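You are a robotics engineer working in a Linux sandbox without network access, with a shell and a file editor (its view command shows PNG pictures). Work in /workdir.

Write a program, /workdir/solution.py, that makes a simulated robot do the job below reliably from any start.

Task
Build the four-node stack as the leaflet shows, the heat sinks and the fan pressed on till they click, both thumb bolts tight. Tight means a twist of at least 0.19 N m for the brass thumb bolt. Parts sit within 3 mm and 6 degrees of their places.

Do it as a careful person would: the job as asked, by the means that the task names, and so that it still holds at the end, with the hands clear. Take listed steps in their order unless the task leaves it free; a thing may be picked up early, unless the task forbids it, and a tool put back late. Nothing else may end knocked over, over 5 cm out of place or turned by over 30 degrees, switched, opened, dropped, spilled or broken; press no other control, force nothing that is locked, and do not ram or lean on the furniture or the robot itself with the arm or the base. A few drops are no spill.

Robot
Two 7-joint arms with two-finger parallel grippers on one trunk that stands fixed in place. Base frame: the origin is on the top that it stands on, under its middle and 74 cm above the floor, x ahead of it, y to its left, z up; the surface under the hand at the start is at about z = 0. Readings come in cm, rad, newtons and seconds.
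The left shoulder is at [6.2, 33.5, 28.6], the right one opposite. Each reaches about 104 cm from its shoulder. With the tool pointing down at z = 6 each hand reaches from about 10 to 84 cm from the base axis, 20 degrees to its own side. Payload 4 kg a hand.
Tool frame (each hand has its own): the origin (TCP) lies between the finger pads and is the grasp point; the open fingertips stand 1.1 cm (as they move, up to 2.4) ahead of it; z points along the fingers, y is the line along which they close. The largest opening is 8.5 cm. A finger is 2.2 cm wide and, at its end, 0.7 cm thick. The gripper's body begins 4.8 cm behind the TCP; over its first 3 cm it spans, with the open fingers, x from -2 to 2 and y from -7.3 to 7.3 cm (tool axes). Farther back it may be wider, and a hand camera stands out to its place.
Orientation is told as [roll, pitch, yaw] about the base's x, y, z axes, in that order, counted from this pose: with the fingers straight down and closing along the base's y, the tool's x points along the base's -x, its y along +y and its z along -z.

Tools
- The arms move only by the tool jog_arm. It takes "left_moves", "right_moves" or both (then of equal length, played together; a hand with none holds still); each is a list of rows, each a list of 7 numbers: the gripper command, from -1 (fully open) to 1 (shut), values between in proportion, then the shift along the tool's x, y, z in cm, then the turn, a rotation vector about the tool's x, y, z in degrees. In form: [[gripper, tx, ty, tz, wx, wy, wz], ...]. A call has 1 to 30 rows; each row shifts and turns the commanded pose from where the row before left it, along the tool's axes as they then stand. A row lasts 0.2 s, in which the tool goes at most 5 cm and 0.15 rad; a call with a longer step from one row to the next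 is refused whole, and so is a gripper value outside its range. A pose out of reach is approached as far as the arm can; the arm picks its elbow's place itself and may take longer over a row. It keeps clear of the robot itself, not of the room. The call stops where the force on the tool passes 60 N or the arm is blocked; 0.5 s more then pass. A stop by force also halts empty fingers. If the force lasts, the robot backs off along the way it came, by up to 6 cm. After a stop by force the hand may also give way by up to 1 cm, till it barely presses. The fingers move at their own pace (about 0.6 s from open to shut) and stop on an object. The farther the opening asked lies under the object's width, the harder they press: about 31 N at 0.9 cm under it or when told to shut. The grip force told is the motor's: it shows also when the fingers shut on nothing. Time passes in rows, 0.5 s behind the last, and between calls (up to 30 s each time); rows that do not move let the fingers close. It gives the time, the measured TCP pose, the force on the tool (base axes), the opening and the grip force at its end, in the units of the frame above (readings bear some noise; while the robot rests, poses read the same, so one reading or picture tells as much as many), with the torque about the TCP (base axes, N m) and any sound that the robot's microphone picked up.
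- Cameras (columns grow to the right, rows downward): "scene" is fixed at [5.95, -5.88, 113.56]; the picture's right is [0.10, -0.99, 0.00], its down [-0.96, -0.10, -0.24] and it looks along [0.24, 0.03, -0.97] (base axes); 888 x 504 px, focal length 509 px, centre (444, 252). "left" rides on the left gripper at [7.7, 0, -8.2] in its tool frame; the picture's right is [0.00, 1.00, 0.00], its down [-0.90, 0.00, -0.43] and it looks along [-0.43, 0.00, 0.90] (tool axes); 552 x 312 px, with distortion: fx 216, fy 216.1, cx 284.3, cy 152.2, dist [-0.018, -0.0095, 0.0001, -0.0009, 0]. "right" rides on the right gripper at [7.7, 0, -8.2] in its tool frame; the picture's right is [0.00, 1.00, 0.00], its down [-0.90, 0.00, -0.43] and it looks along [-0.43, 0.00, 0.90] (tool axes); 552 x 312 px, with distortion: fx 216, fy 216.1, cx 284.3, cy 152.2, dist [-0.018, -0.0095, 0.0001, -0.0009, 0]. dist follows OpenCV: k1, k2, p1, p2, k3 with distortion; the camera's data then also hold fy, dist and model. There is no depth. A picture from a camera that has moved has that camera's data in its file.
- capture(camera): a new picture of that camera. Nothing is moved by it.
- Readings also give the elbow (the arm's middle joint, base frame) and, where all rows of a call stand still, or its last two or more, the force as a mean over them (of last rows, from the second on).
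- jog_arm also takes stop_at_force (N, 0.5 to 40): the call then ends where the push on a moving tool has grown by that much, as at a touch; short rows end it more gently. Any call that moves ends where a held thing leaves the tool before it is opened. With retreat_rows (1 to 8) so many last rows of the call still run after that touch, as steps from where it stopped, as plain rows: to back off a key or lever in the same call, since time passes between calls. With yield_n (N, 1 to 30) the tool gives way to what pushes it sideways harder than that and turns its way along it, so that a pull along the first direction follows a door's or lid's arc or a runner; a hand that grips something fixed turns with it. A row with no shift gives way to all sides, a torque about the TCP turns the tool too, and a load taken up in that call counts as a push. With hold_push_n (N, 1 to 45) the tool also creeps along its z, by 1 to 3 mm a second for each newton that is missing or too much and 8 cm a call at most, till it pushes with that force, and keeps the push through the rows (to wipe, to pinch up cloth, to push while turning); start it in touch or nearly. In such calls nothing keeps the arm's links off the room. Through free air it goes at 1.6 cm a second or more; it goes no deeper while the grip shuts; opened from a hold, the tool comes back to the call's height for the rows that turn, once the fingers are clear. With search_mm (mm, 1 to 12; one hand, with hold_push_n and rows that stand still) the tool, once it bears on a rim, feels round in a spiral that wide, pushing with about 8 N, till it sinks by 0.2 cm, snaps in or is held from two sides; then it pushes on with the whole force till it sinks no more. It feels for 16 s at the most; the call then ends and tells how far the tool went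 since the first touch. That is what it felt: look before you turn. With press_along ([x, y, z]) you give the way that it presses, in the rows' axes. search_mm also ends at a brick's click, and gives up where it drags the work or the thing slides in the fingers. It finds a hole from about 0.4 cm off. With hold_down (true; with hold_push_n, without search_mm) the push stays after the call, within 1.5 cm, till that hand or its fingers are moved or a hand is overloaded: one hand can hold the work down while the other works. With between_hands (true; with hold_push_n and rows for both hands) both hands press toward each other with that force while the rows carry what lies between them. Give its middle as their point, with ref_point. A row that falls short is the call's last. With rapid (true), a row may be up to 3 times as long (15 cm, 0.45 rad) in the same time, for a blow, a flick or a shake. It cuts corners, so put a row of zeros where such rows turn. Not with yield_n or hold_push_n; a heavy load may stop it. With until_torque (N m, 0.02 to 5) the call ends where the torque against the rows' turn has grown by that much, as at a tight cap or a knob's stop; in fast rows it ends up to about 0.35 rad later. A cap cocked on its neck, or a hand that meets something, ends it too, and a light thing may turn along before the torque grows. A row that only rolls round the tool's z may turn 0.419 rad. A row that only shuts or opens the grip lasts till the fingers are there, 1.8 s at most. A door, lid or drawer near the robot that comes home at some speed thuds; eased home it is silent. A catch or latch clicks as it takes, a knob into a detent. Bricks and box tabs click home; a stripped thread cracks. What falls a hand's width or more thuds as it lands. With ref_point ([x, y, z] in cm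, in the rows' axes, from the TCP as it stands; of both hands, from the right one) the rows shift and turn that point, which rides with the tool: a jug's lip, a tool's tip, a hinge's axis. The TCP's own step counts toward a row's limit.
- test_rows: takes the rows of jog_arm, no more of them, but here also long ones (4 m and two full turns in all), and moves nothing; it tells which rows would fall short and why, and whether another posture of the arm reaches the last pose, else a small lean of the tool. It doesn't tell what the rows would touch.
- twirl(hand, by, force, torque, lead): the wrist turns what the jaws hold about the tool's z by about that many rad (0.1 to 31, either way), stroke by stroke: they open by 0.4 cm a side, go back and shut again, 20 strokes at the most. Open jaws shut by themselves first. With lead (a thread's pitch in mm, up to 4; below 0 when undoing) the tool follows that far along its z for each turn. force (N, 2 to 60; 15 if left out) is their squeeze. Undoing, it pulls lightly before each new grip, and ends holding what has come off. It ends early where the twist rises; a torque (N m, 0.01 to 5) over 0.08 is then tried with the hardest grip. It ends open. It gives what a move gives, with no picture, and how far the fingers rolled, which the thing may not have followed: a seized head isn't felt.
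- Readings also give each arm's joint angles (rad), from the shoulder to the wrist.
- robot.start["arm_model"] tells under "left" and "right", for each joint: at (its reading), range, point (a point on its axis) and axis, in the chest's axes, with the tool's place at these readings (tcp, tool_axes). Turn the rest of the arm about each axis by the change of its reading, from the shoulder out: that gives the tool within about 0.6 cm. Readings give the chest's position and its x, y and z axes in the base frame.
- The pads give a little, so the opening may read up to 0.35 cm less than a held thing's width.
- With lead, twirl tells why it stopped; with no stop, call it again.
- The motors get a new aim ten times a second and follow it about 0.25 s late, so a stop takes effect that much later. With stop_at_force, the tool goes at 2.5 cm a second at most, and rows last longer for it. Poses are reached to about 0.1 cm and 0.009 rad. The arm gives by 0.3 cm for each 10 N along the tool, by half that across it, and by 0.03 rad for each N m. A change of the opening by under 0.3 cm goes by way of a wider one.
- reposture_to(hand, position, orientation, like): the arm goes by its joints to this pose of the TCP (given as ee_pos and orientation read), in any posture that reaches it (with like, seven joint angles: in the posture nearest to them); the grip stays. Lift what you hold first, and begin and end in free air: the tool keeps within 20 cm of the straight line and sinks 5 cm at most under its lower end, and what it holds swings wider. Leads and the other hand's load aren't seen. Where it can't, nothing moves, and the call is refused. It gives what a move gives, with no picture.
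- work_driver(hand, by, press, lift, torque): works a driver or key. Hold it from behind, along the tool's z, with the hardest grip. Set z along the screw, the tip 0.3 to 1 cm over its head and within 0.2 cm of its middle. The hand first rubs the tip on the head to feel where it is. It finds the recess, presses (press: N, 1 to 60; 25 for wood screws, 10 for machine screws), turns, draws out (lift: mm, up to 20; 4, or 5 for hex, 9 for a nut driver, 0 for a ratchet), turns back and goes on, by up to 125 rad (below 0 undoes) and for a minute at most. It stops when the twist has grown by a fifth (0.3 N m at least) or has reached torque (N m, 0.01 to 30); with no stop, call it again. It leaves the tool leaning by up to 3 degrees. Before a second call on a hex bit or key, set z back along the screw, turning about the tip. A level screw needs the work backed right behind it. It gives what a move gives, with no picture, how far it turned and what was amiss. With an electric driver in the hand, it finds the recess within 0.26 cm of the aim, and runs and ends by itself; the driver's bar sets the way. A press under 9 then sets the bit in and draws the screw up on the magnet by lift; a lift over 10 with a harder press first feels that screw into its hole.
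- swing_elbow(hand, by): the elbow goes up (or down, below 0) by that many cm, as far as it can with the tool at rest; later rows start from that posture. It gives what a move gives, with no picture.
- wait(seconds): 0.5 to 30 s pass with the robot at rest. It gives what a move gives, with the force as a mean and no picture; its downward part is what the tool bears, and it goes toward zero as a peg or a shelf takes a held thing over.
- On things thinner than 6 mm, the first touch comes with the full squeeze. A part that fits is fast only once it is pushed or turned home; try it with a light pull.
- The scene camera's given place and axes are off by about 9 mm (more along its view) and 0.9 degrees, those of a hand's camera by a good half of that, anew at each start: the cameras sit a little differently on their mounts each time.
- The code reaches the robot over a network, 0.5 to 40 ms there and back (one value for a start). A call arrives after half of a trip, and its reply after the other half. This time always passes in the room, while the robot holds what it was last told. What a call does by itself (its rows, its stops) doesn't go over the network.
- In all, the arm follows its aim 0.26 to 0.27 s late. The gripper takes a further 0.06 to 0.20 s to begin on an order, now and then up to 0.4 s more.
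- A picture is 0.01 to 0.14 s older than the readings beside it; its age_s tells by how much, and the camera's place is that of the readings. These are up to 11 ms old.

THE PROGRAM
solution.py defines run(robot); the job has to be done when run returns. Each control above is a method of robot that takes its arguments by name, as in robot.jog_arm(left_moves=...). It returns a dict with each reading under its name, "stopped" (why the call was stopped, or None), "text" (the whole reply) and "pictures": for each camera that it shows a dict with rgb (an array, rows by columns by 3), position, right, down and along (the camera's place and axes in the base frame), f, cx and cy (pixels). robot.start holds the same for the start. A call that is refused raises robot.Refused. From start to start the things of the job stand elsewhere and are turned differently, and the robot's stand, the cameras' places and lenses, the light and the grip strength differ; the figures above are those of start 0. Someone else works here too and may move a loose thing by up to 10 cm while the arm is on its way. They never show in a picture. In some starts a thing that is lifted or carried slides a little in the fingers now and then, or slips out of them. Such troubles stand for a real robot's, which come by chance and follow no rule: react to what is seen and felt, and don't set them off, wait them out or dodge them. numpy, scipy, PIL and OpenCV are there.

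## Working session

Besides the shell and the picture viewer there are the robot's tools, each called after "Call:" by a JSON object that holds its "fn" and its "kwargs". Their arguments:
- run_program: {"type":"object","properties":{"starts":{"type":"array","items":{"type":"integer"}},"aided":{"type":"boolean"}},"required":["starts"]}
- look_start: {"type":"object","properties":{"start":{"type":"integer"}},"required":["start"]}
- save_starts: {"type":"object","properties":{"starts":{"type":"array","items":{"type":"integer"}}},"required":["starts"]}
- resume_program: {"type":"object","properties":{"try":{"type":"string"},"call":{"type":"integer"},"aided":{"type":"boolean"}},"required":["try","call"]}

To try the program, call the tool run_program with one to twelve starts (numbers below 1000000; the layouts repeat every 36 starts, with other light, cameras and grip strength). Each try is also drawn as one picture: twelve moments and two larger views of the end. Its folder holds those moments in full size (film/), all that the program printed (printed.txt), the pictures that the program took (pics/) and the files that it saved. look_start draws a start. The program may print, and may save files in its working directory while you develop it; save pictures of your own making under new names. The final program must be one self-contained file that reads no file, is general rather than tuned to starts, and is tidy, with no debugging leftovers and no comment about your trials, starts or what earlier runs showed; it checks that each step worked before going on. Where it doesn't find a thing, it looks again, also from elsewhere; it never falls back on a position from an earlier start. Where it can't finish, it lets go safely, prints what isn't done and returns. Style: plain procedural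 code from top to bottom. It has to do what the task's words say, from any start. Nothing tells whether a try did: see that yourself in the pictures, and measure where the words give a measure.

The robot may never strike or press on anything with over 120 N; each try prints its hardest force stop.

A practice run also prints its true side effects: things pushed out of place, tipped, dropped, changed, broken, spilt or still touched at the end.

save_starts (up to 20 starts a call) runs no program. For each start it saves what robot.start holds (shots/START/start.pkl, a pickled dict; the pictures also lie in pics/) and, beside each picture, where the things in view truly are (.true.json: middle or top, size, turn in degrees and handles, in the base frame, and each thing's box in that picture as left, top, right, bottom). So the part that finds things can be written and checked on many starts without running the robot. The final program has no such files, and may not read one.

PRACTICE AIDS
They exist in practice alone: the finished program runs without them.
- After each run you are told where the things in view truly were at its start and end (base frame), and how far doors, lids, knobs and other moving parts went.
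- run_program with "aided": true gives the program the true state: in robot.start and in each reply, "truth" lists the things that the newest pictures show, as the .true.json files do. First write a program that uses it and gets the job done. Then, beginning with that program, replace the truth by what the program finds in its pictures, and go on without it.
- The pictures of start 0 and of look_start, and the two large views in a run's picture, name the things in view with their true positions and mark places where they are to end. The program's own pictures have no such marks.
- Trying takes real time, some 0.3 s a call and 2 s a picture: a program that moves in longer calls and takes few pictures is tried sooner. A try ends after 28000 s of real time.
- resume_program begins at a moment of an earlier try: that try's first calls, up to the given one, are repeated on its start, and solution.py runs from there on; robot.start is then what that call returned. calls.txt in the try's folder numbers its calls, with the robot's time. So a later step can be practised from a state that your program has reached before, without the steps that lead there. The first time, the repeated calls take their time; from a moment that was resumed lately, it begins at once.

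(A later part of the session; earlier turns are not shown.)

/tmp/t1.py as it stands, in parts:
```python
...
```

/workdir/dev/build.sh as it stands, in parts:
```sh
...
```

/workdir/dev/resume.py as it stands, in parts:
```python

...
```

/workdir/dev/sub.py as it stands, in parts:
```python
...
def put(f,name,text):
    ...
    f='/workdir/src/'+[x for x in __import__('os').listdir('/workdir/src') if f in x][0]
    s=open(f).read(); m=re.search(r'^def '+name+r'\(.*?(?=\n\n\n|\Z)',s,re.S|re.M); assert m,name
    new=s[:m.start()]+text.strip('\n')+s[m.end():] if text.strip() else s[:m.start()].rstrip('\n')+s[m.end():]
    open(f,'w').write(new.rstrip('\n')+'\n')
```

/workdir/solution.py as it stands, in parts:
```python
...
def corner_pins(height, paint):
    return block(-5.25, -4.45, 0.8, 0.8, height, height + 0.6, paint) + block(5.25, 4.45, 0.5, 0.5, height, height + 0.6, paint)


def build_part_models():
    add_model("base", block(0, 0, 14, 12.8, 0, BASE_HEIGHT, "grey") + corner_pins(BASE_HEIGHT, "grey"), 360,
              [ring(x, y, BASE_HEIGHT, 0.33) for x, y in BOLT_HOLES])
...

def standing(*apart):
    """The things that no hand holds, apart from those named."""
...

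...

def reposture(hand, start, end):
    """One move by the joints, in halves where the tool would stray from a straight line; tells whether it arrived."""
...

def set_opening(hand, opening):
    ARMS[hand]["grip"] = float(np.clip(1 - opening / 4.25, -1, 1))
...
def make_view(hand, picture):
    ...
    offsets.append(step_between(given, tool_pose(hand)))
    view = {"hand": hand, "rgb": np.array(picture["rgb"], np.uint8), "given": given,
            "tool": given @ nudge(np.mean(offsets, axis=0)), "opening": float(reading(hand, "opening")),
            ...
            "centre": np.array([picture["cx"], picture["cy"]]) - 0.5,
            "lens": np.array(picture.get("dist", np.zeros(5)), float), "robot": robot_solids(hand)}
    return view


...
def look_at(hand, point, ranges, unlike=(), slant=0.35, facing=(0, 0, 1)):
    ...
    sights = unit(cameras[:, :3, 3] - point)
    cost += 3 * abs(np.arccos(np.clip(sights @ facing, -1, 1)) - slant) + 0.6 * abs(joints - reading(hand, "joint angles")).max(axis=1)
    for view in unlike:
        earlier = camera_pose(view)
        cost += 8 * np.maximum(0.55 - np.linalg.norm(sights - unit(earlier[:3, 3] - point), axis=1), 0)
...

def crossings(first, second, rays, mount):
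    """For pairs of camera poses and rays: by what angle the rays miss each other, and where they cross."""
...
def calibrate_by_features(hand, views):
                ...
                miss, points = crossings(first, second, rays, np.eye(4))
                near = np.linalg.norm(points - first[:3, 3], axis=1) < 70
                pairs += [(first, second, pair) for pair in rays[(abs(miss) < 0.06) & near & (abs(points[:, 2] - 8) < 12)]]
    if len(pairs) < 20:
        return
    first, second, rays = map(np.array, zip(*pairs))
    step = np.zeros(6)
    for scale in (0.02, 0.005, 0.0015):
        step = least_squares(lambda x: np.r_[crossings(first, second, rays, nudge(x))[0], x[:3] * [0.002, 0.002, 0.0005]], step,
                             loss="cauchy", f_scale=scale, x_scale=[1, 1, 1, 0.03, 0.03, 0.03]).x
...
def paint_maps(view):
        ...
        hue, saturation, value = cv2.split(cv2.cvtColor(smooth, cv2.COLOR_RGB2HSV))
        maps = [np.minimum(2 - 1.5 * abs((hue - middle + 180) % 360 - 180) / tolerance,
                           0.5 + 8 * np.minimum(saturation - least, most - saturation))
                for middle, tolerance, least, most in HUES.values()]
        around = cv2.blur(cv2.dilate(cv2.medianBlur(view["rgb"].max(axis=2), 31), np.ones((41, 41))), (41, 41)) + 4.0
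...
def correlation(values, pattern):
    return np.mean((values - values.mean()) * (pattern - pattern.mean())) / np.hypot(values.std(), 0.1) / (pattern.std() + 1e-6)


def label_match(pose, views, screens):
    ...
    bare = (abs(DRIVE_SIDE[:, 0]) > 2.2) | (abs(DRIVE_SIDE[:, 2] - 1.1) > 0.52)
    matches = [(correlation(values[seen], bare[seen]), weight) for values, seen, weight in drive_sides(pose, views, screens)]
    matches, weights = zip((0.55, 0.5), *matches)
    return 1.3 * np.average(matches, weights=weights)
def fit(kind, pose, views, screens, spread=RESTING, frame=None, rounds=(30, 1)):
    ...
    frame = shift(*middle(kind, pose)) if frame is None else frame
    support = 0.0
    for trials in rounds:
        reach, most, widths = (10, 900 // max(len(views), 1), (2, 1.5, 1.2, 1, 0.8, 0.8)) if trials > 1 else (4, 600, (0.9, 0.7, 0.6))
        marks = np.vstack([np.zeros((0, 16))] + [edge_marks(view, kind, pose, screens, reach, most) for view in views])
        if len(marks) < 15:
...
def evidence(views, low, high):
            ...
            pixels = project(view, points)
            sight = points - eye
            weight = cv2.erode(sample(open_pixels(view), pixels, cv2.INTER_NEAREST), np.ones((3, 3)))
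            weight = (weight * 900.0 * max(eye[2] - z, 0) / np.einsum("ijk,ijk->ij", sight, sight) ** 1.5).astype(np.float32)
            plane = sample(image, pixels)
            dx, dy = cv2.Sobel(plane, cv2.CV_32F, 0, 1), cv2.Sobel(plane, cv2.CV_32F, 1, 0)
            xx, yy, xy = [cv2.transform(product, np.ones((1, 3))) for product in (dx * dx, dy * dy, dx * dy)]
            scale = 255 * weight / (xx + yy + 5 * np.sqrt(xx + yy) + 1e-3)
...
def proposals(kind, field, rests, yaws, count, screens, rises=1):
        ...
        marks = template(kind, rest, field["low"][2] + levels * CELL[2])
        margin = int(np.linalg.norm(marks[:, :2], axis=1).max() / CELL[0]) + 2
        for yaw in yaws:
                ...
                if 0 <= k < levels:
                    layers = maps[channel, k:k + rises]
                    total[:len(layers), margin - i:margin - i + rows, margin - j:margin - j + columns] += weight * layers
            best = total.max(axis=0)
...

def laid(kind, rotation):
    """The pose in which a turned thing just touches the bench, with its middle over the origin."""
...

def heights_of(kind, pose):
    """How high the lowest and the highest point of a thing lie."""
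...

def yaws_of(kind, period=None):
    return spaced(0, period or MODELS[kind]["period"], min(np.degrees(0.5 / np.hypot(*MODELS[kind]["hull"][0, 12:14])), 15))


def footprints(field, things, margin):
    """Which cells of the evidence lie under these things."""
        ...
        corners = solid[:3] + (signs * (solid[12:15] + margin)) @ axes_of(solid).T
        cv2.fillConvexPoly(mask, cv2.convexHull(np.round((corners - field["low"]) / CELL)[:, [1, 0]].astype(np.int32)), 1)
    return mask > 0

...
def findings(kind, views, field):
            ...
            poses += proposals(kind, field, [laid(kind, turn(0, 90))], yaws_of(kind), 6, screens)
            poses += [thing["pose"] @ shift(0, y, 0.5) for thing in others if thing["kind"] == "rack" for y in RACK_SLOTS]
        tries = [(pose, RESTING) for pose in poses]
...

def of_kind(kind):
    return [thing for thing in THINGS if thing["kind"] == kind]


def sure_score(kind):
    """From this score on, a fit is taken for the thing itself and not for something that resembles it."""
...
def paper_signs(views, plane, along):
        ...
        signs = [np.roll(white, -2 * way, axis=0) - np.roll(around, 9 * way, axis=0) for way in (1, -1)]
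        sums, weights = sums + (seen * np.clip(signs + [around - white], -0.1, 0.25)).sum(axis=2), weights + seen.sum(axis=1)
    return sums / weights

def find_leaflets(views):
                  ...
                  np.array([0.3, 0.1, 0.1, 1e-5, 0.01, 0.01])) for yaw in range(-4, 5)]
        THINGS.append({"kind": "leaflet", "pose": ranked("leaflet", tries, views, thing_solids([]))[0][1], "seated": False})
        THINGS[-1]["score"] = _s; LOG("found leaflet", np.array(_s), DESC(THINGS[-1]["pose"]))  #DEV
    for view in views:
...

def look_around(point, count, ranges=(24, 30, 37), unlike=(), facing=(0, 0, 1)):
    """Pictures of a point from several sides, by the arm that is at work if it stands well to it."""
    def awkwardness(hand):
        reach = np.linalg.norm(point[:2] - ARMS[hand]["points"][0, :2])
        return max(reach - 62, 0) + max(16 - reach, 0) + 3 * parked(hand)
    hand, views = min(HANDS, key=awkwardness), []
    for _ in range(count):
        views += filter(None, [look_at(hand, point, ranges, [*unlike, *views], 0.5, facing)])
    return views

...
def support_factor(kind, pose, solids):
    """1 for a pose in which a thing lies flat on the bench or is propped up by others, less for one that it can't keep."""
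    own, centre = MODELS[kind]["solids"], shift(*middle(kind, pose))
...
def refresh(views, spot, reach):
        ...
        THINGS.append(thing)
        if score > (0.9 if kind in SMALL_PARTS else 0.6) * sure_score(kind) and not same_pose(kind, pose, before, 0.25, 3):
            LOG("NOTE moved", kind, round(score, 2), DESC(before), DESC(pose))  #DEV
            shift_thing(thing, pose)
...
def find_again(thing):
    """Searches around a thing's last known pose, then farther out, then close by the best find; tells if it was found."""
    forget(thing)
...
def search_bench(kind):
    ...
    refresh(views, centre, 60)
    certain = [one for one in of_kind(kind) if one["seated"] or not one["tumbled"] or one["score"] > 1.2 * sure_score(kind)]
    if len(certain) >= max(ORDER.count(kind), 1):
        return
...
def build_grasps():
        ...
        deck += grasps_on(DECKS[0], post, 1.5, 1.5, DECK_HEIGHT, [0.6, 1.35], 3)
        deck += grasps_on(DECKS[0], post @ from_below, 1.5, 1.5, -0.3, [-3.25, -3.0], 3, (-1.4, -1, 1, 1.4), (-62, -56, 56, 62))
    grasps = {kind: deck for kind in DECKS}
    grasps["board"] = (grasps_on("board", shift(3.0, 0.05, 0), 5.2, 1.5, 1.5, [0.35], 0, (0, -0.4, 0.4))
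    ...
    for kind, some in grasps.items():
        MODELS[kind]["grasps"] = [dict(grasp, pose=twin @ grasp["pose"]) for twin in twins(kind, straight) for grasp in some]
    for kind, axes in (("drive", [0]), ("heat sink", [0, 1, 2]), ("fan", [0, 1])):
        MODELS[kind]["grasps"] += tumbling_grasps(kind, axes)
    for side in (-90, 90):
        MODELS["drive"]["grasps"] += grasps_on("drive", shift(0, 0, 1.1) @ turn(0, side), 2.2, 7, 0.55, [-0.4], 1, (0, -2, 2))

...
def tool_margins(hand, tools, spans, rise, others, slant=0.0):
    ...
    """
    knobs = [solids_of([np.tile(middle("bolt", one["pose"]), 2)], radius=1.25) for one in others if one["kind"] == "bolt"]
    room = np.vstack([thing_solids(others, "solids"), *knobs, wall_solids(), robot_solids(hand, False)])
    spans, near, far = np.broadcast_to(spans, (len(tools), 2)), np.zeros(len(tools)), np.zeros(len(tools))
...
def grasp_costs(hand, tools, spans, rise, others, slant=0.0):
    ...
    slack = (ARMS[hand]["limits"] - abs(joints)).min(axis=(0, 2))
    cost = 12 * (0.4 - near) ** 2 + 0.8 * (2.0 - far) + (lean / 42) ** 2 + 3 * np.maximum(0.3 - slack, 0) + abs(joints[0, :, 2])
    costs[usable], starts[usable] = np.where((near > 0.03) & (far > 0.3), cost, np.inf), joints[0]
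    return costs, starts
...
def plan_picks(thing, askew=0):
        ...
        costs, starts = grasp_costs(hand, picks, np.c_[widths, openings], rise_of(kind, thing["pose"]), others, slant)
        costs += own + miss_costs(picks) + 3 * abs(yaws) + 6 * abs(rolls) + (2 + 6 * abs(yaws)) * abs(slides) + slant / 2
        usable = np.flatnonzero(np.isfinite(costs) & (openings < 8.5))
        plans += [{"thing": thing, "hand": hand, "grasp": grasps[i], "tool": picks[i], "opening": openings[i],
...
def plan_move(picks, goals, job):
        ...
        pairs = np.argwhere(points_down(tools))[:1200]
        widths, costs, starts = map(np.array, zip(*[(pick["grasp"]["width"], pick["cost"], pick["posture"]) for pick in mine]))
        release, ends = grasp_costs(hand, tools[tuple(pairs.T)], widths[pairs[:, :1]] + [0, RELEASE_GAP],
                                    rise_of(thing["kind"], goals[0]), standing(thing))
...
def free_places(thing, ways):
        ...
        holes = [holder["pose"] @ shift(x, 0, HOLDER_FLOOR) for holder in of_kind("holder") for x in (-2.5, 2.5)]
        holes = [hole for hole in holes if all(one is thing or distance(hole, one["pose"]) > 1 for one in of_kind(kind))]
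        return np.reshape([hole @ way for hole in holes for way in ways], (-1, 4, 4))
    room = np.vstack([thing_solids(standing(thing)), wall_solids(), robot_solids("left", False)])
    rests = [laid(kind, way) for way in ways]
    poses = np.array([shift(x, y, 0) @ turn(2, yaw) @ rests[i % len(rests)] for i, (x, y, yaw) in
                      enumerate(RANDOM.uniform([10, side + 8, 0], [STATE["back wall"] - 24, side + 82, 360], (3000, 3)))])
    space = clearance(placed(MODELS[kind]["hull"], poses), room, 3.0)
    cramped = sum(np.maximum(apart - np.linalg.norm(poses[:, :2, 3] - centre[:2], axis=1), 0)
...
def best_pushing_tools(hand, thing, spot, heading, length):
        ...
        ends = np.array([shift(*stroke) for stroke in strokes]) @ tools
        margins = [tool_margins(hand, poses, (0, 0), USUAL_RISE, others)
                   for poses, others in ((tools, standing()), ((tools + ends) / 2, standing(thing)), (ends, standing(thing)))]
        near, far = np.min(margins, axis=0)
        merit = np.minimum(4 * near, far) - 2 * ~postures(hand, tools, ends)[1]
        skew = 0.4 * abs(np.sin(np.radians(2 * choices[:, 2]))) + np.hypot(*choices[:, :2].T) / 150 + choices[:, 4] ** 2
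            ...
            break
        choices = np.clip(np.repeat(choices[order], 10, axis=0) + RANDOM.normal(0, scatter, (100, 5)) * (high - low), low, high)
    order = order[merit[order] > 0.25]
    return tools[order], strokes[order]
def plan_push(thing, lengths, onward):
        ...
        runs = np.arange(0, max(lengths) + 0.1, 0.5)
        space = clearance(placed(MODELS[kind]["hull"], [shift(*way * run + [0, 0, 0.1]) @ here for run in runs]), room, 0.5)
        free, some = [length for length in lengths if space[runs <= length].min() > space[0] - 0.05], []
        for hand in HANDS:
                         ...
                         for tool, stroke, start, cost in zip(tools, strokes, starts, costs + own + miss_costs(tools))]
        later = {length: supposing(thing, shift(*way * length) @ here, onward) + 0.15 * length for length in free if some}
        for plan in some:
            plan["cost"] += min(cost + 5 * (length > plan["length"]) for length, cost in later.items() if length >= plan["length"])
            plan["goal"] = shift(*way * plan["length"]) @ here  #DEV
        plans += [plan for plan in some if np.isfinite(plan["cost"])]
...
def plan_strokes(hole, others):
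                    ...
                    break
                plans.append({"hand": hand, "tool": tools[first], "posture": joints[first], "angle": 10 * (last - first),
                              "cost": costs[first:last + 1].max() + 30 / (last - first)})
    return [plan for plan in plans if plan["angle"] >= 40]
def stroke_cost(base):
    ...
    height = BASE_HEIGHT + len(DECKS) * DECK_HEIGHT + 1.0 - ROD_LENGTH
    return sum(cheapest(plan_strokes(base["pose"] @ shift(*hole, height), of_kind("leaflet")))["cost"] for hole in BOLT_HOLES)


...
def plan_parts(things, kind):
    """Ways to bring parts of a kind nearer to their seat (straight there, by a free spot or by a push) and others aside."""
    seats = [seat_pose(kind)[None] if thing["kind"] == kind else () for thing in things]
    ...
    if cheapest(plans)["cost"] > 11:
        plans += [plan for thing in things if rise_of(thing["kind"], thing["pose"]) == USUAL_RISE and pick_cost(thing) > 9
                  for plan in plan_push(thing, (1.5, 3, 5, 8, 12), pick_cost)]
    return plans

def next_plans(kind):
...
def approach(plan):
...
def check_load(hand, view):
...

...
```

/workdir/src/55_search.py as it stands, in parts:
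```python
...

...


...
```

```bash
cd /workdir && cat > /tmp/tidy.py <<'E'
import sys; sys.path.insert(0,'dev'); from sub import *
sub('20_','''    return block(-5.25, -4.45, 0.8, 0.8, height, height + 0.6, paint) + block(5.25, 4.45, 0.5, 0.5, height, height + 0.6, paint)
''','''    top = height + 0.6
    return block(-5.25, -4.45, 0.8, 0.8, height, top, paint) + block(5.25, 4.45, 0.5, 0.5, height, top, paint)
''')
put('20_','build_part_models','''def add_stripe(kind, half, y, z, paint):
    """Adds a line of a paint across a model's top, such as its lettering."""
    stripe = [[x, y, z + 0.02, PAINTS.index(paint)] for x in np.linspace(-half, half, 12)]
    MODELS[kind]["faces"] = np.vstack([stripe, MODELS[kind]["faces"]])


def build_plate_models():
    blocks = block(0, 0, 14, 12.8, 0, BASE_HEIGHT, "grey") + corner_pins(BASE_HEIGHT, "grey")
    add_model("base", blocks, 360, [ring(x, y, BASE_HEIGHT, 0.33) for x, y in BOLT_HOLES])
    add_stripe("base", 1.6, -5.7, BASE_HEIGHT, "print")

    for kind in DECKS:
        paint = kind.split()[0]
        blocks = block(0, 0, 12, 10.4, 0, 0.3, paint)
        blocks += corner_posts(DECK_HEIGHT, paint) + corner_pins(DECK_HEIGHT, paint)
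        blocks += block(0, 3.9, 7.8, 1.8, 0.3, 1.2, paint) + block(0, 3.9, 7.15, 1.25, 0.3, 1.2)
        for x in (-2.4, -0.8, 0.8):
            blocks += block(x, -1.7, 0.8, 3.2, 0, 0.3)
        add_model(kind, blocks, 360)

    blocks = block(0, 0, 12, 10.4, 0, 0.3, "white") + corner_posts(1.0, "white")
    blocks += block(0, 0, 5.68, 5.68, 0.3, 1.1, "white") + block(0, 0, 5.15, 5.15, 0.3, 1.1)
    add_model("roof", blocks + block(0, 0, 4.2, 4.2, 0, 0.3), 360)
    add_stripe("roof", 1.6, -4.25, 0.3, "print")


def build_part_models():
    blocks = block(0, 0, 8.5, 5.6, 0, 0.16, "green") + block(-0.95, 2.4, 4.9, 0.5, 0.16, 0.4, "label")
    blocks += block(-1.2, 0, 3.34, 2.74, 0.16, 0.58, "label") + block(-1.2, 0, 2.92, 2.32, 0.16, 0.58)
    for x, y, length, width, top in ((-1.2, 0, 2.4, 1.8, 0.34), (3.4, -1.82, 1.9, 1.46, 1.66),
                                     (3.4, -0.03, 1.9, 1.45, 1.66), (3.4, 1.86, 1.9, 1.58, 1.51),
                                     (-2.8, -2.45, 0.78, 0.63, 0.42), (-1.2, -2.45, 0.78, 0.63, 0.42)):
        blocks += block(x, y, length, width, 0.16, top, "metal")
    add_model("board", blocks, 360, [ring(x, y, 0.16, 0.17) for x in (-3.85, 1.95) for y in (-2.4, 2.4)])

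    add_model("drive", block(0, 0, 7, 1.1, 0, 2.2, "metal") + block(0, 0, 4.4, 1.1, 0.6, 1.62, "black"), 180)
    add_stripe("drive", 3.2, 0, 2.2, "grey")

    add_model("heat sink", block(0, 0, 2.8, 2.2, 0, 1.3, "black"), 180)
    fins = MODELS["heat sink"]["edges"]
    fins[:, :2] *= 1 - fins[:, 2:3] * [0.015, 0.045]

    add_model("fan", block(0, 0, 5, 5, 0, 2, "black"), 90, [ring(0, 0, 2, 0.97)])
    label = np.linalg.norm(MODELS["fan"]["faces"][:, :3] - [0, 0, 2], axis=1) < 0.95
    MODELS["fan"]["faces"][label, 3] = PAINTS.index("white")

    blocks = block(0, 0, 0.36, 0.36, 0, KNOB_BOTTOM, "metal") + block(0, 0, 1.68, 1.68, KNOB_BOTTOM, KNOB_TOP, "brass")
    add_model("bolt", blocks, 30, [ring(0, 0, KNOB_TOP, 1.22), ring(0, 0, KNOB_BOTTOM, 1.22),
                                   outline(1.22, KNOB_BOTTOM, KNOB_TOP), outline(0.27, 0, ROD_LENGTH)], square=False)
    blocks = block(0, 0, 0.6, 0.6, 0, KNOB_BOTTOM) + block(0, 0, KNOB_WIDTH, KNOB_WIDTH, KNOB_BOTTOM, KNOB_TOP)
    MODELS["bolt"]["hull"] = solids_of(blocks)
''')
sub('80_','    build_part_models()\n','    build_plate_models()\n    build_part_models()\n')
sub('40_','''    cost += 3 * abs(np.arccos(np.clip(sights @ facing, -1, 1)) - slant) + 0.6 * abs(joints - reading(hand, "joint angles")).max(axis=1)
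''','''    cost += 3 * abs(np.arccos(np.clip(sights @ facing, -1, 1)) - slant)
    cost += 0.6 * abs(joints - reading(hand, "joint angles")).max(axis=1)
''')
sub('40_','''    view = {"hand": hand, "rgb"''','''    return {"hand": hand, "rgb"''')
sub('40_',''' "robot": robot_solids(hand)}
    return view
''',''' "robot": robot_solids(hand)}
''')
sub('45_','''def crossings(''','''# ---------------------------------------------------------------- calibrating the hand cameras

def crossings(''')
sub('45_','''                near = np.linalg.norm(points - first[:3, 3], axis=1) < 70
                pairs += [(first, second, pair) for pair in rays[(abs(miss) < 0.06) & near & (abs(points[:, 2] - 8) < 12)]]
''','''                on_bench = (np.linalg.norm(points - first[:3, 3], axis=1) < 70) & (abs(points[:, 2] - 8) < 12)
                pairs += [(first, second, pair) for pair in rays[(abs(miss) < 0.06) & on_bench]]
''')
sub('45_','''    step = np.zeros(6)
''','''    step, restraint = np.zeros(6), np.array([0.002, 0.002, 0.0005])
''')
sub('45_','x[:3] * [0.002, 0.002, 0.0005]]','restraint * x[:3]]')
sub('50_','''    return np.mean((values - values.mean()) * (pattern - pattern.mean())) / np.hypot(values.std(), 0.1) / (pattern.std() + 1e-6)
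''','''    covariance = np.mean((values - values.mean()) * (pattern - pattern.mean()))
    return covariance / np.hypot(values.std(), 0.1) / (pattern.std() + 1e-6)
''')
sub('50_','''weight) for values, seen, weight in drive_sides(pose, views, screens)]''','''weight)
               for values, seen, weight in drive_sides(pose, views, screens)]''')
sub('50_','''    support = 0.0
    for trials in rounds:
        reach, most, widths = (10, 900 // max(len(views), 1), (2, 1.5, 1.2, 1, 0.8, 0.8)) if trials > 1 else (4, 600, (0.9, 0.7, 0.6))
''','''    coarse, fine = (10, 900 // max(len(views), 1), (2, 1.5, 1.2, 1, 0.8, 0.8)), (4, 600, (0.9, 0.7, 0.6))
    support = 0.0
    for trials in rounds:
        reach, most, widths = coarse if trials > 1 else fine
''')
sub('50_','''            sight = points - eye
''','''            squares = np.einsum("ijk,ijk->ij", points - eye, points - eye)
''')
sub('50_','''/ np.einsum("ijk,ijk->ij", sight, sight) ** 1.5)''','''/ squares ** 1.5)''')
sub('50_','''[cv2.transform(product, np.ones((1, 3))) for product in (''','''[cv2.transform(term, np.ones((1, 3))) for term in (''')
sub('50_','''                    layers = maps[channel, k:k + rises]
''','''                    layers = weight * maps[channel, k:k + rises]
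''')
sub('50_','columns] += weight * layers','columns] += layers')
sub('50_','axis=1).max() / CELL[0]) + 2','axis=1).max(initial=0) / CELL[0]) + 2')
sub('55_','''def laid(''','''# ---------------------------------------------------------------- keeping track of the things

def laid(''')
put('55_','yaws_of','''def yaws_of(kind, period=None):
    """Turns about the upright axis that move a thing's corners by half a cm each."""
    step = np.degrees(0.5 / np.hypot(*MODELS[kind]["hull"][0, 12:14]))
    return spaced(0, period or MODELS[kind]["period"], min(step, 15))
''')
sub('55_','''        cv2.fillConvexPoly(mask, cv2.convexHull(np.round((corners - field["low"]) / CELL)[:, [1, 0]].astype(np.int32)), 1)
''','''        cells = np.round((corners - field["low"]) / CELL)[:, [1, 0]].astype(np.int32)
        cv2.fillConvexPoly(mask, cv2.convexHull(cells), 1)
''')
sub('55_','''[thing["pose"] @ shift(0, y, 0.5) for thing in others if thing["kind"] == "rack" for y in RACK_SLOTS]''','''[rack["pose"] @ shift(0, y, 0.5) for rack in of_kind("rack") for y in RACK_SLOTS]''')
sub('55_','''        sums, weights = sums + (seen * np.clip(signs + [around - white], -0.1, 0.25)).sum(axis=2), weights + seen.sum(axis=1)
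''','''        sums = sums + (seen * np.clip(signs + [around - white], -0.1, 0.25)).sum(axis=2)
        weights = weights + seen.sum(axis=1)
''')
sub('55_','''        THINGS.append({"kind": "leaflet", "pose": ranked("leaflet", tries, views, thing_solids([]))[0][1], "seated": False})
''','''        pose = ranked("leaflet", tries, views, thing_solids([]))[0][1]
        THINGS.append({"kind": "leaflet", "pose": pose, "seated": False})
''')
sub('55_','''"""1 for a pose in which a thing lies flat on the bench or is propped up by others, less for one that it can't keep."""''','''"""1 for a pose in which a thing lies flat or is propped up by others, less for one that it can't keep."""''')
sub('55_','''        if score > (0.9 if kind in SMALL_PARTS else 0.6) * sure_score(kind) and not same_pose(kind, pose, before, 0.25, 3):
''','''        needed = (0.9 if kind in SMALL_PARTS else 0.6) * sure_score(kind)
        if score > needed and not same_pose(kind, pose, before, 0.25, 3):
''')
sub('55_','''"""Searches around a thing's last known pose, then farther out, then close by the best find; tells if it was found."""''','''"""Searches around a thing's last pose, then farther out, then by the best find; tells whether it was found."""''')
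sub('55_','''    certain = [one for one in of_kind(kind) if one["seated"] or''','''    certain = [one for one in of_kind(kind)
               if one["seated"] or''')
sub('60_',''' [-3.25, -3.0], 3, (-1.4, -1, 1, 1.4), (-62, -56, 56, 62))''',''' [-3.25, -3.0], 3, (-1.4, -1, 1, 1.4),
                          (-62, -56, 56, 62))''')
sub('60_','''pose=twin @ grasp["pose"]) for twin''','''pose=twin @ grasp["pose"])
                                  for twin''')
sub('60_','''        MODELS["drive"]["grasps"] += grasps_on("drive", shift(0, 0, 1.1) @ turn(0, side), 2.2,''','''        on_its_side = shift(0, 0, 1.1) @ turn(0, side)
        MODELS["drive"]["grasps"] += grasps_on("drive", on_its_side, 2.2,''')
sub('60_','''radius=1.25) for one in others''','''radius=1.25)
             for one in others''')
sub('60_','''(lean / 42) ** 2 + 3 * np.maximum(''','''(lean / 42) ** 2
    cost += 3 * np.maximum(''')
sub('60_','''        costs += own + miss_costs(picks) + 3 * abs(yaws) + 6 * abs(rolls) + (2 + 6 * abs(yaws)) * abs(slides) + slant / 2
''','''        costs += own + miss_costs(picks) + slant / 2
        costs += 3 * abs(yaws) + 6 * abs(rolls) + (2 + 6 * abs(yaws)) * abs(slides)
''')
sub('60_','''        widths, costs, starts = map(np.array, zip(*[(pick["grasp"]["width"], pick["cost"], pick["posture"]) for pick in mine]))
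''','''        widths = np.array([pick["grasp"]["width"] for pick in mine])
        costs, starts = [np.array([pick[key] for pick in mine]) for key in ("cost", "posture")]
''')
sub('60_','''        holes = [hole for hole in holes if all(one is thing or distance(hole, one["pose"]) > 1 for one in of_kind(kind))]
''','''        taken = [one["pose"] for one in of_kind(kind) if one is not thing]
        holes = [hole for hole in holes if not alike(taken, hole, 1, 180).any()]
''')
sub('60_','''    poses = np.array([shift(x, y, 0) @ turn(2, yaw) @ rests[i % len(rests)] for i, (x, y, yaw) in
                      enumerate(RANDOM.uniform([10, side + 8, 0], [STATE["back wall"] - 24, side + 82, 360], (3000, 3)))])
''','''    spots = RANDOM.uniform([10, side + 8, 0], [STATE["back wall"] - 24, side + 82, 360], (3000, 3))
    poses = np.array([shift(x, y, 0) @ turn(2, yaw) @ rests[i % len(rests)] for i, (x, y, yaw) in enumerate(spots)])
''')
sub('60_','''        margins = [tool_margins(hand, poses, (0, 0), USUAL_RISE, others)
                   for poses, others in ((tools, standing()), ((tools + ends) / 2, standing(thing)), (ends, standing(thing)))]
        near, far = np.min(margins, axis=0)
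''','''        stages = ((tools, standing()), ((tools + ends) / 2, standing(thing)), (ends, standing(thing)))
        near, far = np.min([tool_margins(hand, poses, (0, 0), USUAL_RISE, others) for poses, others in stages], axis=0)
''')
sub('60_','''        choices = np.clip(np.repeat(choices[order], 10, axis=0) + RANDOM.normal(0, scatter, (100, 5)) * (high - low), low, high)
''','''        choices = np.clip(RANDOM.normal(np.repeat(choices[order], 10, axis=0), scatter * (high - low)), low, high)
''')
sub('60_','''        space = clearance(placed(MODELS[kind]["hull"], [shift(*way * run + [0, 0, 0.1]) @ here for run in runs]), room, 0.5)
''','''        path = [shift(*way * stretch + [0, 0, 0.1]) @ here for stretch in runs]
        space = clearance(placed(MODELS[kind]["hull"], path), room, 0.5)
''')
sub('60_','''onward) + 0.15 * length for length in free if some}''','''onward) + 0.15 * length
                 for length in free if some}''')
sub('60_','''(length > plan["length"]) for length, cost''','''(length > plan["length"])
                                for length, cost''')
sub('60_','''"posture": joints[first], "angle": 10 * (last - first),
                              "cost":''','''"posture": joints[first],
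                              "angle": 10 * (last - first), "cost":''')
sub('60_','''    return sum(cheapest(plan_strokes(base["pose"] @ shift(*hole, height), of_kind("leaflet")))["cost"] for hole in BOLT_HOLES)
''','''    holes = [base["pose"] @ shift(x, y, height) for x, y in BOLT_HOLES]
    return sum(cheapest(plan_strokes(hole, of_kind("leaflet")))["cost"] for hole in holes)
''')
sub('60_','''"""Ways to bring parts of a kind nearer to their seat (straight there, by a free spot or by a push) and others aside."""''','''"""Ways to bring parts of a kind toward their seat (directly, by a free spot or by a push) and others aside."""''')
sub('60_','''        plans += [plan for thing in things if rise_of(thing["kind"], thing["pose"]) == USUAL_RISE and pick_cost(thing) > 9
                  for plan in plan_push(thing, (1.5, 3, 5, 8, 12), pick_cost)]
''','''        hemmed_in = [one for one in things if rise_of(one["kind"], one["pose"]) == USUAL_RISE and pick_cost(one) > 9]
        plans += [plan for thing in hemmed_in for plan in plan_push(thing, (1.5, 3, 5, 8, 12), pick_cost)]
''')
sub('60_','''    strays = [thing for thing in loose if overlaps(thing["kind"], thing["pose"], column, 0) and thing.get("misses", 0) < 4]''','''    strays = [one for one in loose if overlaps(one["kind"], one["pose"], column, 0) and one.get("misses", 0) < 4]''')
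sub('70_','''after a last look that it is still there; tells whether they got there."""''','''after a last look that it is still there; tells if they got there."""''')
sub('70_','''    slid, slid_score = max((fit(kind, shift(0, 0, -drop) @ load["pose"], [view], thing_solids([]), wide, pads, (30, 10, 1))
                            for drop in (0.1, 0.35, 0.6, 0.85)), key=lambda entry: entry[1])
''','''    lower = [fit(kind, shift(0, 0, -drop) @ load["pose"], [view], thing_solids([]), wide, pads, (30, 10, 1))
             for drop in (0.1, 0.35, 0.6, 0.85)]
    slid, slid_score = max(lower, key=lambda entry: entry[1])
''')
sub('70_','''"""Where the next part has to go. Plates are set halfway toward the stack's axis, so that the bolt holes stay in line."""''','''"""Where the next part goes. Plates are set halfway toward the stack's axis, to keep the bolt holes in line."""''')
sub('80_','''        plans = [plan for plan in plan_push(STACK[0], (1.5, 3, 4.5), stroke_cost) if plan["cost"] < cost] if cost > 14 else []
        LOG("ROOM", cost, cheapest(plans)["cost"], cheapest(plans).get("stroke"))  #DEV
        if not plans:
            return
        if not push(cheapest(plans)):
            MISSES.append(cheapest(plans)["tool"])
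''','''        plan = cheapest(plan_push(STACK[0], (1.5, 3, 4.5), stroke_cost) if cost > 14 else [])
        LOG("ROOM", cost, plan["cost"], plan.get("stroke"))  #DEV
        if "thing" not in plan or plan["cost"] >= cost:
            return
        if not push(plan):
            MISSES.append(plan["tool"])
''')
sub('80_','''spread, rounds=(10, 1)) for rise in (0, THREAD_LENGTH)]''','''spread, rounds=(10, 1))
            for rise in (0, THREAD_LENGTH)]''')
# of_kind belongs beside standing
put('55_','of_kind','')
sub('30_','''def standing(''','''def of_kind(kind):
    return [thing for thing in THINGS if thing["kind"] == kind]


def standing(''')
E
python /tmp/tidy.py && sed -i 's/build_part_models()/build_plate_models();build_part_models()/' dev/*.py /tmp/t?.py && cat > dev/final.sh <<'E'
cd /workdir; cat src/*.py | grep -v '#DEV$' > solution.py; python -c "compile(open('/workdir/solution.py').read(),'s','exec')"; awk 'length>120' solution.py; grep -n "LOG\|DESC\|DEV" solution.py; wc -l solution.py; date
E
sh dev/final.sh; python - <<'E'
import ast,re,collections
s=open('/workdir/solution.py').read(); t=ast.parse(s)
names=collections.Counter(n.id for n in ast.walk(t) if isinstance(n,ast.Name) and isinstance(n.ctx,ast.Load))
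defs={}
for n in t.body:
    if isinstance(n,ast.FunctionDef): defs[n.name]=n.lineno
    elif isinstance(n,ast.Assign):
        for x in ast.walk(n.targets[0]):
            if isinstance(x,ast.Name): defs[x.id]=n.lineno
print('unused',[d for d in defs if not names[d]])
for f in t.body:
    if isinstance(f,ast.FunctionDef):
        st={x.id for x in ast.walk(f) if isinstance(x,ast.Name) and isinstance(x.ctx,ast.Store)}|{a.arg for a in ast.walk(f) if isinstance(a,ast.arg)}
        ld={x.id for x in ast.walk(f) if isinstance(x,ast.Name) and isinstance(x.ctx,ast.Load)}
        if st-ld-{'_'}: print('unused local',f.name,st-ld)
        if st&set(defs): print('shadow',f.name,st&set(defs))
        fw=[x for x in ld-st if defs.get(x,0)>f.lineno]
        if fw: print('forward',f.name,fw)
        und=[x for x in ld-st if x not in defs and x not in dir(__builtins__) and x not in('np','cv2','product','least_squares','dijkstra','Rotation')]
        if und: print('UNDEF',f.name,und)
E
```

```text
2372 solution.py
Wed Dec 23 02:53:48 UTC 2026
unused ['run']
forward reposture ['load_lost', 'move_line']
forward follow_route ['load_lost']
shadow paint_maps {'middle'}
forward drive_sides ['twins']
UNDEF look_around ['awkwardness']
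forward search ['top_plate', 'seat_pose']
forward refresh ['top_plate']
forward spot_of ['top_plate']
UNDEF run ['refusal']
```

```bash
cd /workdir && cat > /tmp/tidy2.py <<'E'
import sys,re,glob; sys.path.insert(0,'dev'); from sub import *
def cut(f,name):
    s=open(glob.glob(f'/workdir/src/{f}*')[0]).read(); m=re.search(r'^def '+name+r'\(.*?(?=\n\n\n|\Z)',s,re.S|re.M); put(f,name,''); return m[0].strip('\n')+'\n\n\n'
t=''.join(cut('30_',n) for n in ('jog','move_line','set_opening','load_lost'))
sub('30_','def reposture(',t+'def reposture(')
t=cut('50_','middle')+cut('50_','twins')+cut('50_','same_pose')+cut('50_','overlaps')+cut('55_','laid')+cut('55_','heights_of')
t+=cut('30_','thing_solids')+cut('30_','of_kind')+cut('30_','standing')+cut('55_','top_plate')+cut('60_','seat_of')+cut('60_','seat_pose')
open('/workdir/src/25_things.py','w').write('\n\n# ---------------------------------------------------------------- where the things are and where they go\n\n'+t.rstrip('\n')+'\n')
put('55_','look_around','''def look_around(point, count, ranges=(24, 30, 37), unlike=(), facing=(0, 0, 1)):
    """Pictures of a point from several sides, by the arm that is at work if it stands well to it."""
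    reaches = np.array([np.linalg.norm(point[:2] - ARMS[hand]["points"][0, :2]) for hand in HANDS])
    awkwardness = abs(reaches - np.clip(reaches, 16, 62)) + [3 * parked(hand) for hand in HANDS]
    views = []
    for _ in range(count):
        views += filter(None, [look_at(HANDS[awkwardness.argmin()], point, ranges, [*unlike, *views], 0.5, facing)])
    return views
''')
sub('50_','abs((hue - middle + 180)','abs((hue - centre + 180)')
sub('50_','for middle, tolerance,','for centre, tolerance,')
sub('80_','''    except robot.Refused as refusal:
        print("The robot refused a call:", refusal)
''','''    except (robot.Refused, ArithmeticError, LookupError, ValueError) as error:
        print("Could not go on:", repr(error))
        LOG("CRASH", __import__("traceback").format_exc())  #DEV
''')
E
python /tmp/tidy2.py; sh dev/final.sh; grep -n -B3 -A3 "^# ------" solution.py | grep -v "^--" | cut -c1-70 | awk -F'[-:]' 'NF' | sed -n 1,90p | grep -A3 "keeping\|where the"; cat src/25_things.py
```

```text
2374 solution.py
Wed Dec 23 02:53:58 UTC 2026


# ---------------------------------------------------------------- where the things are and where they go

def middle(kind, pose):
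    return apply(pose, MODELS[kind]["hull"][-1, :3])


def twins(kind, pose):
    """All poses in which a thing looks the same as in this one."""
    return [pose @ turn(2, yaw) for yaw in range(0, 360, MODELS[kind]["period"])]


def same_pose(kind, first, second, apart, degrees):
    near = np.linalg.norm(middle(kind, first) - middle(kind, second)) < apart
    return near and alike(twins(kind, first), second, np.inf, degrees).any()


def overlaps(kind, pose, solids, depth):
    return clearance(placed(MODELS[kind]["solids"], pose), solids, 0.0)[0] < -depth


def laid(kind, rotation):
    """The pose in which a turned thing just touches the bench, with its middle over the origin."""
    solids = placed(MODELS[kind]["hull" if kind == "bolt" else "solids"], rotation)[0]
    return shift(*-middle(kind, rotation)[:2], (extents(solids)[:, 2] - solids[:, 2]).max()) @ rotation


def heights_of(kind, pose):
    """How high the lowest and the highest point of a thing lie."""
    hull = placed(MODELS[kind]["hull"], pose)[0]
    return (hull[:, 2] - extents(hull)[:, 2]).min(), (hull[:, 2] + extents(hull)[:, 2]).max()


def thing_solids(things, shape="hull"):
    return np.vstack([np.zeros((0, 16))] + [placed(MODELS[t["kind"]][shape], t["pose"])[0] for t in things])


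def of_kind(kind):
    return [thing for thing in THINGS if thing["kind"] == kind]


def standing(*apart):
    """The things that no hand holds, apart from those named."""
    apart += tuple(arm["load"] for arm in ARMS.values())
    return [thing for thing in THINGS if not any(thing is one for one in apart)]


def top_plate():
    return next(thing for thing in STACK[::-1] if thing["kind"] in (*DECKS, "base", "roof"))


def seat_of(kind):
    """The seated part on which the next part of a kind goes, and its pose on that part."""
    deck = next((thing for thing in STACK[::-1] if thing["kind"] in DECKS), STACK[0])
    latest = {thing["kind"]: thing for thing in STACK}
    if kind == "board":
        return deck, shift(0, -1.7, 0.8)
    if kind == "drive":
        return deck, shift(0, 3.9, 0.3)
    if kind == "heat sink":
        return latest["board"], shift(-1.2, 0, 0.34)
    if kind == "fan":
        return latest["roof"], shift(0, 0, 0.3)
    if kind == "bolt":
        first_taken = "bolt" in latest and step_between(latest["roof"]["pose"], latest["bolt"]["pose"])[0] < 0
        return latest["roof"], shift(*BOLT_HOLES[int(first_taken)], 1.0 - ROD_LENGTH + THREAD_LENGTH)
    return deck, shift(0, 0, BASE_HEIGHT if deck is STACK[0] else DECK_HEIGHT)


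def seat_pose(kind):
    support, offset = seat_of(kind)
    return support["pose"] @ offset
```

```bash
cd /workdir && sed -n 1,8p src/55_search.py && python - <<'E'
import re
f='/workdir/src/55_search.py';s=open(f).read();s=s.replace('things\n\n\ndef yaws_of','things\n\ndef yaws_of');open(f,'w').write(s)
E
sh dev/build.sh && python /tmp/t1.py && cat > /tmp/t6.py <<'E'
exec(open('/workdir/dev/lib.py').read())
build_plate_models();build_part_models();build_fixture_models();build_grasps()
import warnings; warnings.simplefilter('error')
V=vs('25_75',616,636)
for k in ('bolt','drive','heat sink','fan','board'):
    t=time.time()
    print(k,[(round(s,2),desc(p)) for s,p in search(k,V,np.array([23,0,11.]),27,(),True)[:3]],round(time.time()-t))
E
python /tmp/t6.py
```

```text
# ---------------------------------------------------------------- keeping track of the things


def yaws_of(kind, period=None):
    """Turns about the upright axis that move a thing's corners by half a cm each."""
    step = np.degrees(0.5 / np.hypot(*MODELS[kind]["hull"][0, 12:14]))
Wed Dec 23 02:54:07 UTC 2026
16 [('bolt', '[29.27 -0.38 1.30] yaw -91.9 tilt 0.0'), ('holder', '[54.05 -29.02 0.00] yaw 106.5 tilt 0.0')]
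0.14 [54.84 -31.54 0.43] yaw 0.0 tilt 1.0
0.01 [55.77 -27.41 0.46] yaw -0.0 tilt 0.1
0.01 [56.33 -29.36 0.48] yaw -0.0 tilt 0.6
0.01 [54.83 -34.16 0.49] yaw -0.0 tilt 0.1
2.599205255508423
bolt [(np.float64(0.29), '[9.06 20.26 0.20] yaw 25.8 tilt 86.0'), (np.float64(0.22), '[22.27 -4.06 0.30] yaw -149.0 tilt 86.0'), (np.float64(0.17), '[9.10 20.23 0.30] yaw 25.8 tilt 86.0')] 9
drive [(np.float64(0.11), '[20.44 -1.61 -0.00] yaw 95.4 tilt 0.0'), (np.float64(0.08), '[40.68 -13.62 1.73] yaw 93.3 tilt 39.1'), (np.float64(0.08), '[40.58 -13.61 1.90] yaw 89.8 tilt 38.3')] 28
heat sink [(np.float64(0.27), '[28.35 -10.29 3.11] yaw -16.7 tilt 91.2'), (np.float64(0.26), '[29.30 -10.17 3.03] yaw -1.3 tilt 91.2'), (np.float64(0.18), '[28.76 -10.22 2.98] yaw -159.7 tilt 91.5')] 9
fan [(np.float64(0.08), '[28.06 -8.36 12.89] yaw 6.4 tilt 10.2'), (np.float64(0.08), '[27.83 -10.44 2.50] yaw 4.7 tilt 90.0'), (np.float64(0.07), '[27.30 1.67 12.90] yaw -175.0 tilt 2.9')] 15
board [(np.float64(0.07), '[29.43 -10.34 6.08] yaw -176.2 tilt 89.9'), (np.float64(0.06), '[22.69 -4.40 5.29] yaw -84.8 tilt 91.2'), (np.float64(0.03), '[32.95 -2.43 6.81] yaw 129.6 tilt 94.7')] 53Exception ignored in: <_io.FileIO name='/workdir/runs/025_start75/log.txt' mode='rb' closefd=True>
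Traceback (most recent call last):
  File "<string>", line 77, in vs
ResourceWarning: unclosed file <_io.TextIOWrapper name='/workdir/runs/025_start75/log.txt' mode='r' encoding='UTF-8'>
Exception ignored in: <_io.FileIO name='/workdir/runs/025_start75/v110.pkl' mode='rb' closefd=True>
Traceback (most recent call last):
  File "<string>", line 18, in loadv
ResourceWarning: unclosed file <_io.BufferedReader name='/workdir/runs/025_start75/v110.pkl'>
Exception ignored in: <_io.FileIO name='/workdir/runs/025_start75/v111.pkl' mode='rb' closefd=True>
Traceback (most recent call last):
  File "<string>", line 18, in loadv
ResourceWarning: unclosed file <_io.BufferedReader name='/workdir/runs/025_start75/v111.pkl'>
Exception ignored in: <_io.FileIO name='/workdir/runs/025_start75/v112.pkl' mode='rb' closefd=True>
Traceback (most recent call last):
  File "<string>", line 18, in loadv
ResourceWarning: unclosed file <_io.BufferedReader name='/workdir/runs/025_start75/v112.pkl'>
Exception ignored in: <_io.FileIO name='/workdir/runs/025_start75/v113.pkl' mode='rb' closefd=True>
Traceback (most recent call last):
  File "<string>", line 18, in loadv
ResourceWarning: unclosed file <_io.BufferedReader name='/workdir/runs/025_start75/v113.pkl'>
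Exception ignored in: <_io.FileIO name='/workdir/runs/025_start75/v114.pkl' mode='rb' closefd=True>
Traceback (most recent call last):
  File "<string>", line 18, in loadv
ResourceWarning: unclosed file <_io.BufferedReader name='/workdir/runs/025_start75/v114.pkl'>
Exception ignored in: <_io.FileIO name='/workdir/runs/025_start75/v115.pkl' mode='rb' closefd=True>
Traceback (most recent call last):
  File "<string>", line 18, in loadv
ResourceWarning: unclosed file <_io.BufferedReader name='/workdir/runs/025_start75/v115.pkl'>
```

```bash
cd /workdir && python - <<'E'
import sys; sys.path.insert(0,'dev'); from sub import *
put('55_','has_room','''def has_room(kind, pose):
    """Whether a thing could lie in this pose beside all those that are known."""
    known = of_kind(kind)
    if any(distance(pose, one["pose"]) < 1 for one in known) or overlaps(kind, pose, thing_solids(known), 0.3):
        return False
    if kind in ORDER and pose[1, 3] > STATE["side wall"] + 92:
        return False
    if kind == "heat sink" and STACK:   # the dark gaps between the decks look like heat sinks
        x, y, z = apply(inverse(STACK[0]["pose"]), middle(kind, pose))
        if abs(x) < 7.3 and abs(y) < 6.7 and z < top_plate()["pose"][2, 3]:
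            return False
    if kind == "holder" or (kind == "bolt" and pose[2, 2] > 0.9):
        return True
    depth = {"drive": 0.2, "heat sink": 0.35, "board": 0.35, "bolt": 0.4}.get(kind, 0.68)
    return not overlaps(kind, pose, thing_solids(standing(), "solids"), depth)
''')
E
sed -i "s/^import warnings.*//; s/for k in .*/for k in ('bolt','heat sink'):/" /tmp/t6.py; python /tmp/t6.py; sh dev/build.sh
```

```text
bolt [(np.float64(0.29), '[9.06 20.26 0.20] yaw 25.8 tilt 86.0'), (np.float64(0.17), '[9.10 20.23 0.30] yaw 25.8 tilt 86.0'), (np.float64(0.15), '[9.06 20.25 0.19] yaw 26.7 tilt 85.9')] 11
heat sink [(np.float64(0.14), '[29.62 -9.82 3.76] yaw 5.1 tilt 107.7'), (np.float64(0.11), '[30.21 -10.07 13.46] yaw -161.0 tilt 90.8'), (np.float64(0.07), '[22.90 -2.79 14.00] yaw -16.4 tilt 90.0')] 10
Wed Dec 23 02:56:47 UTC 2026
```

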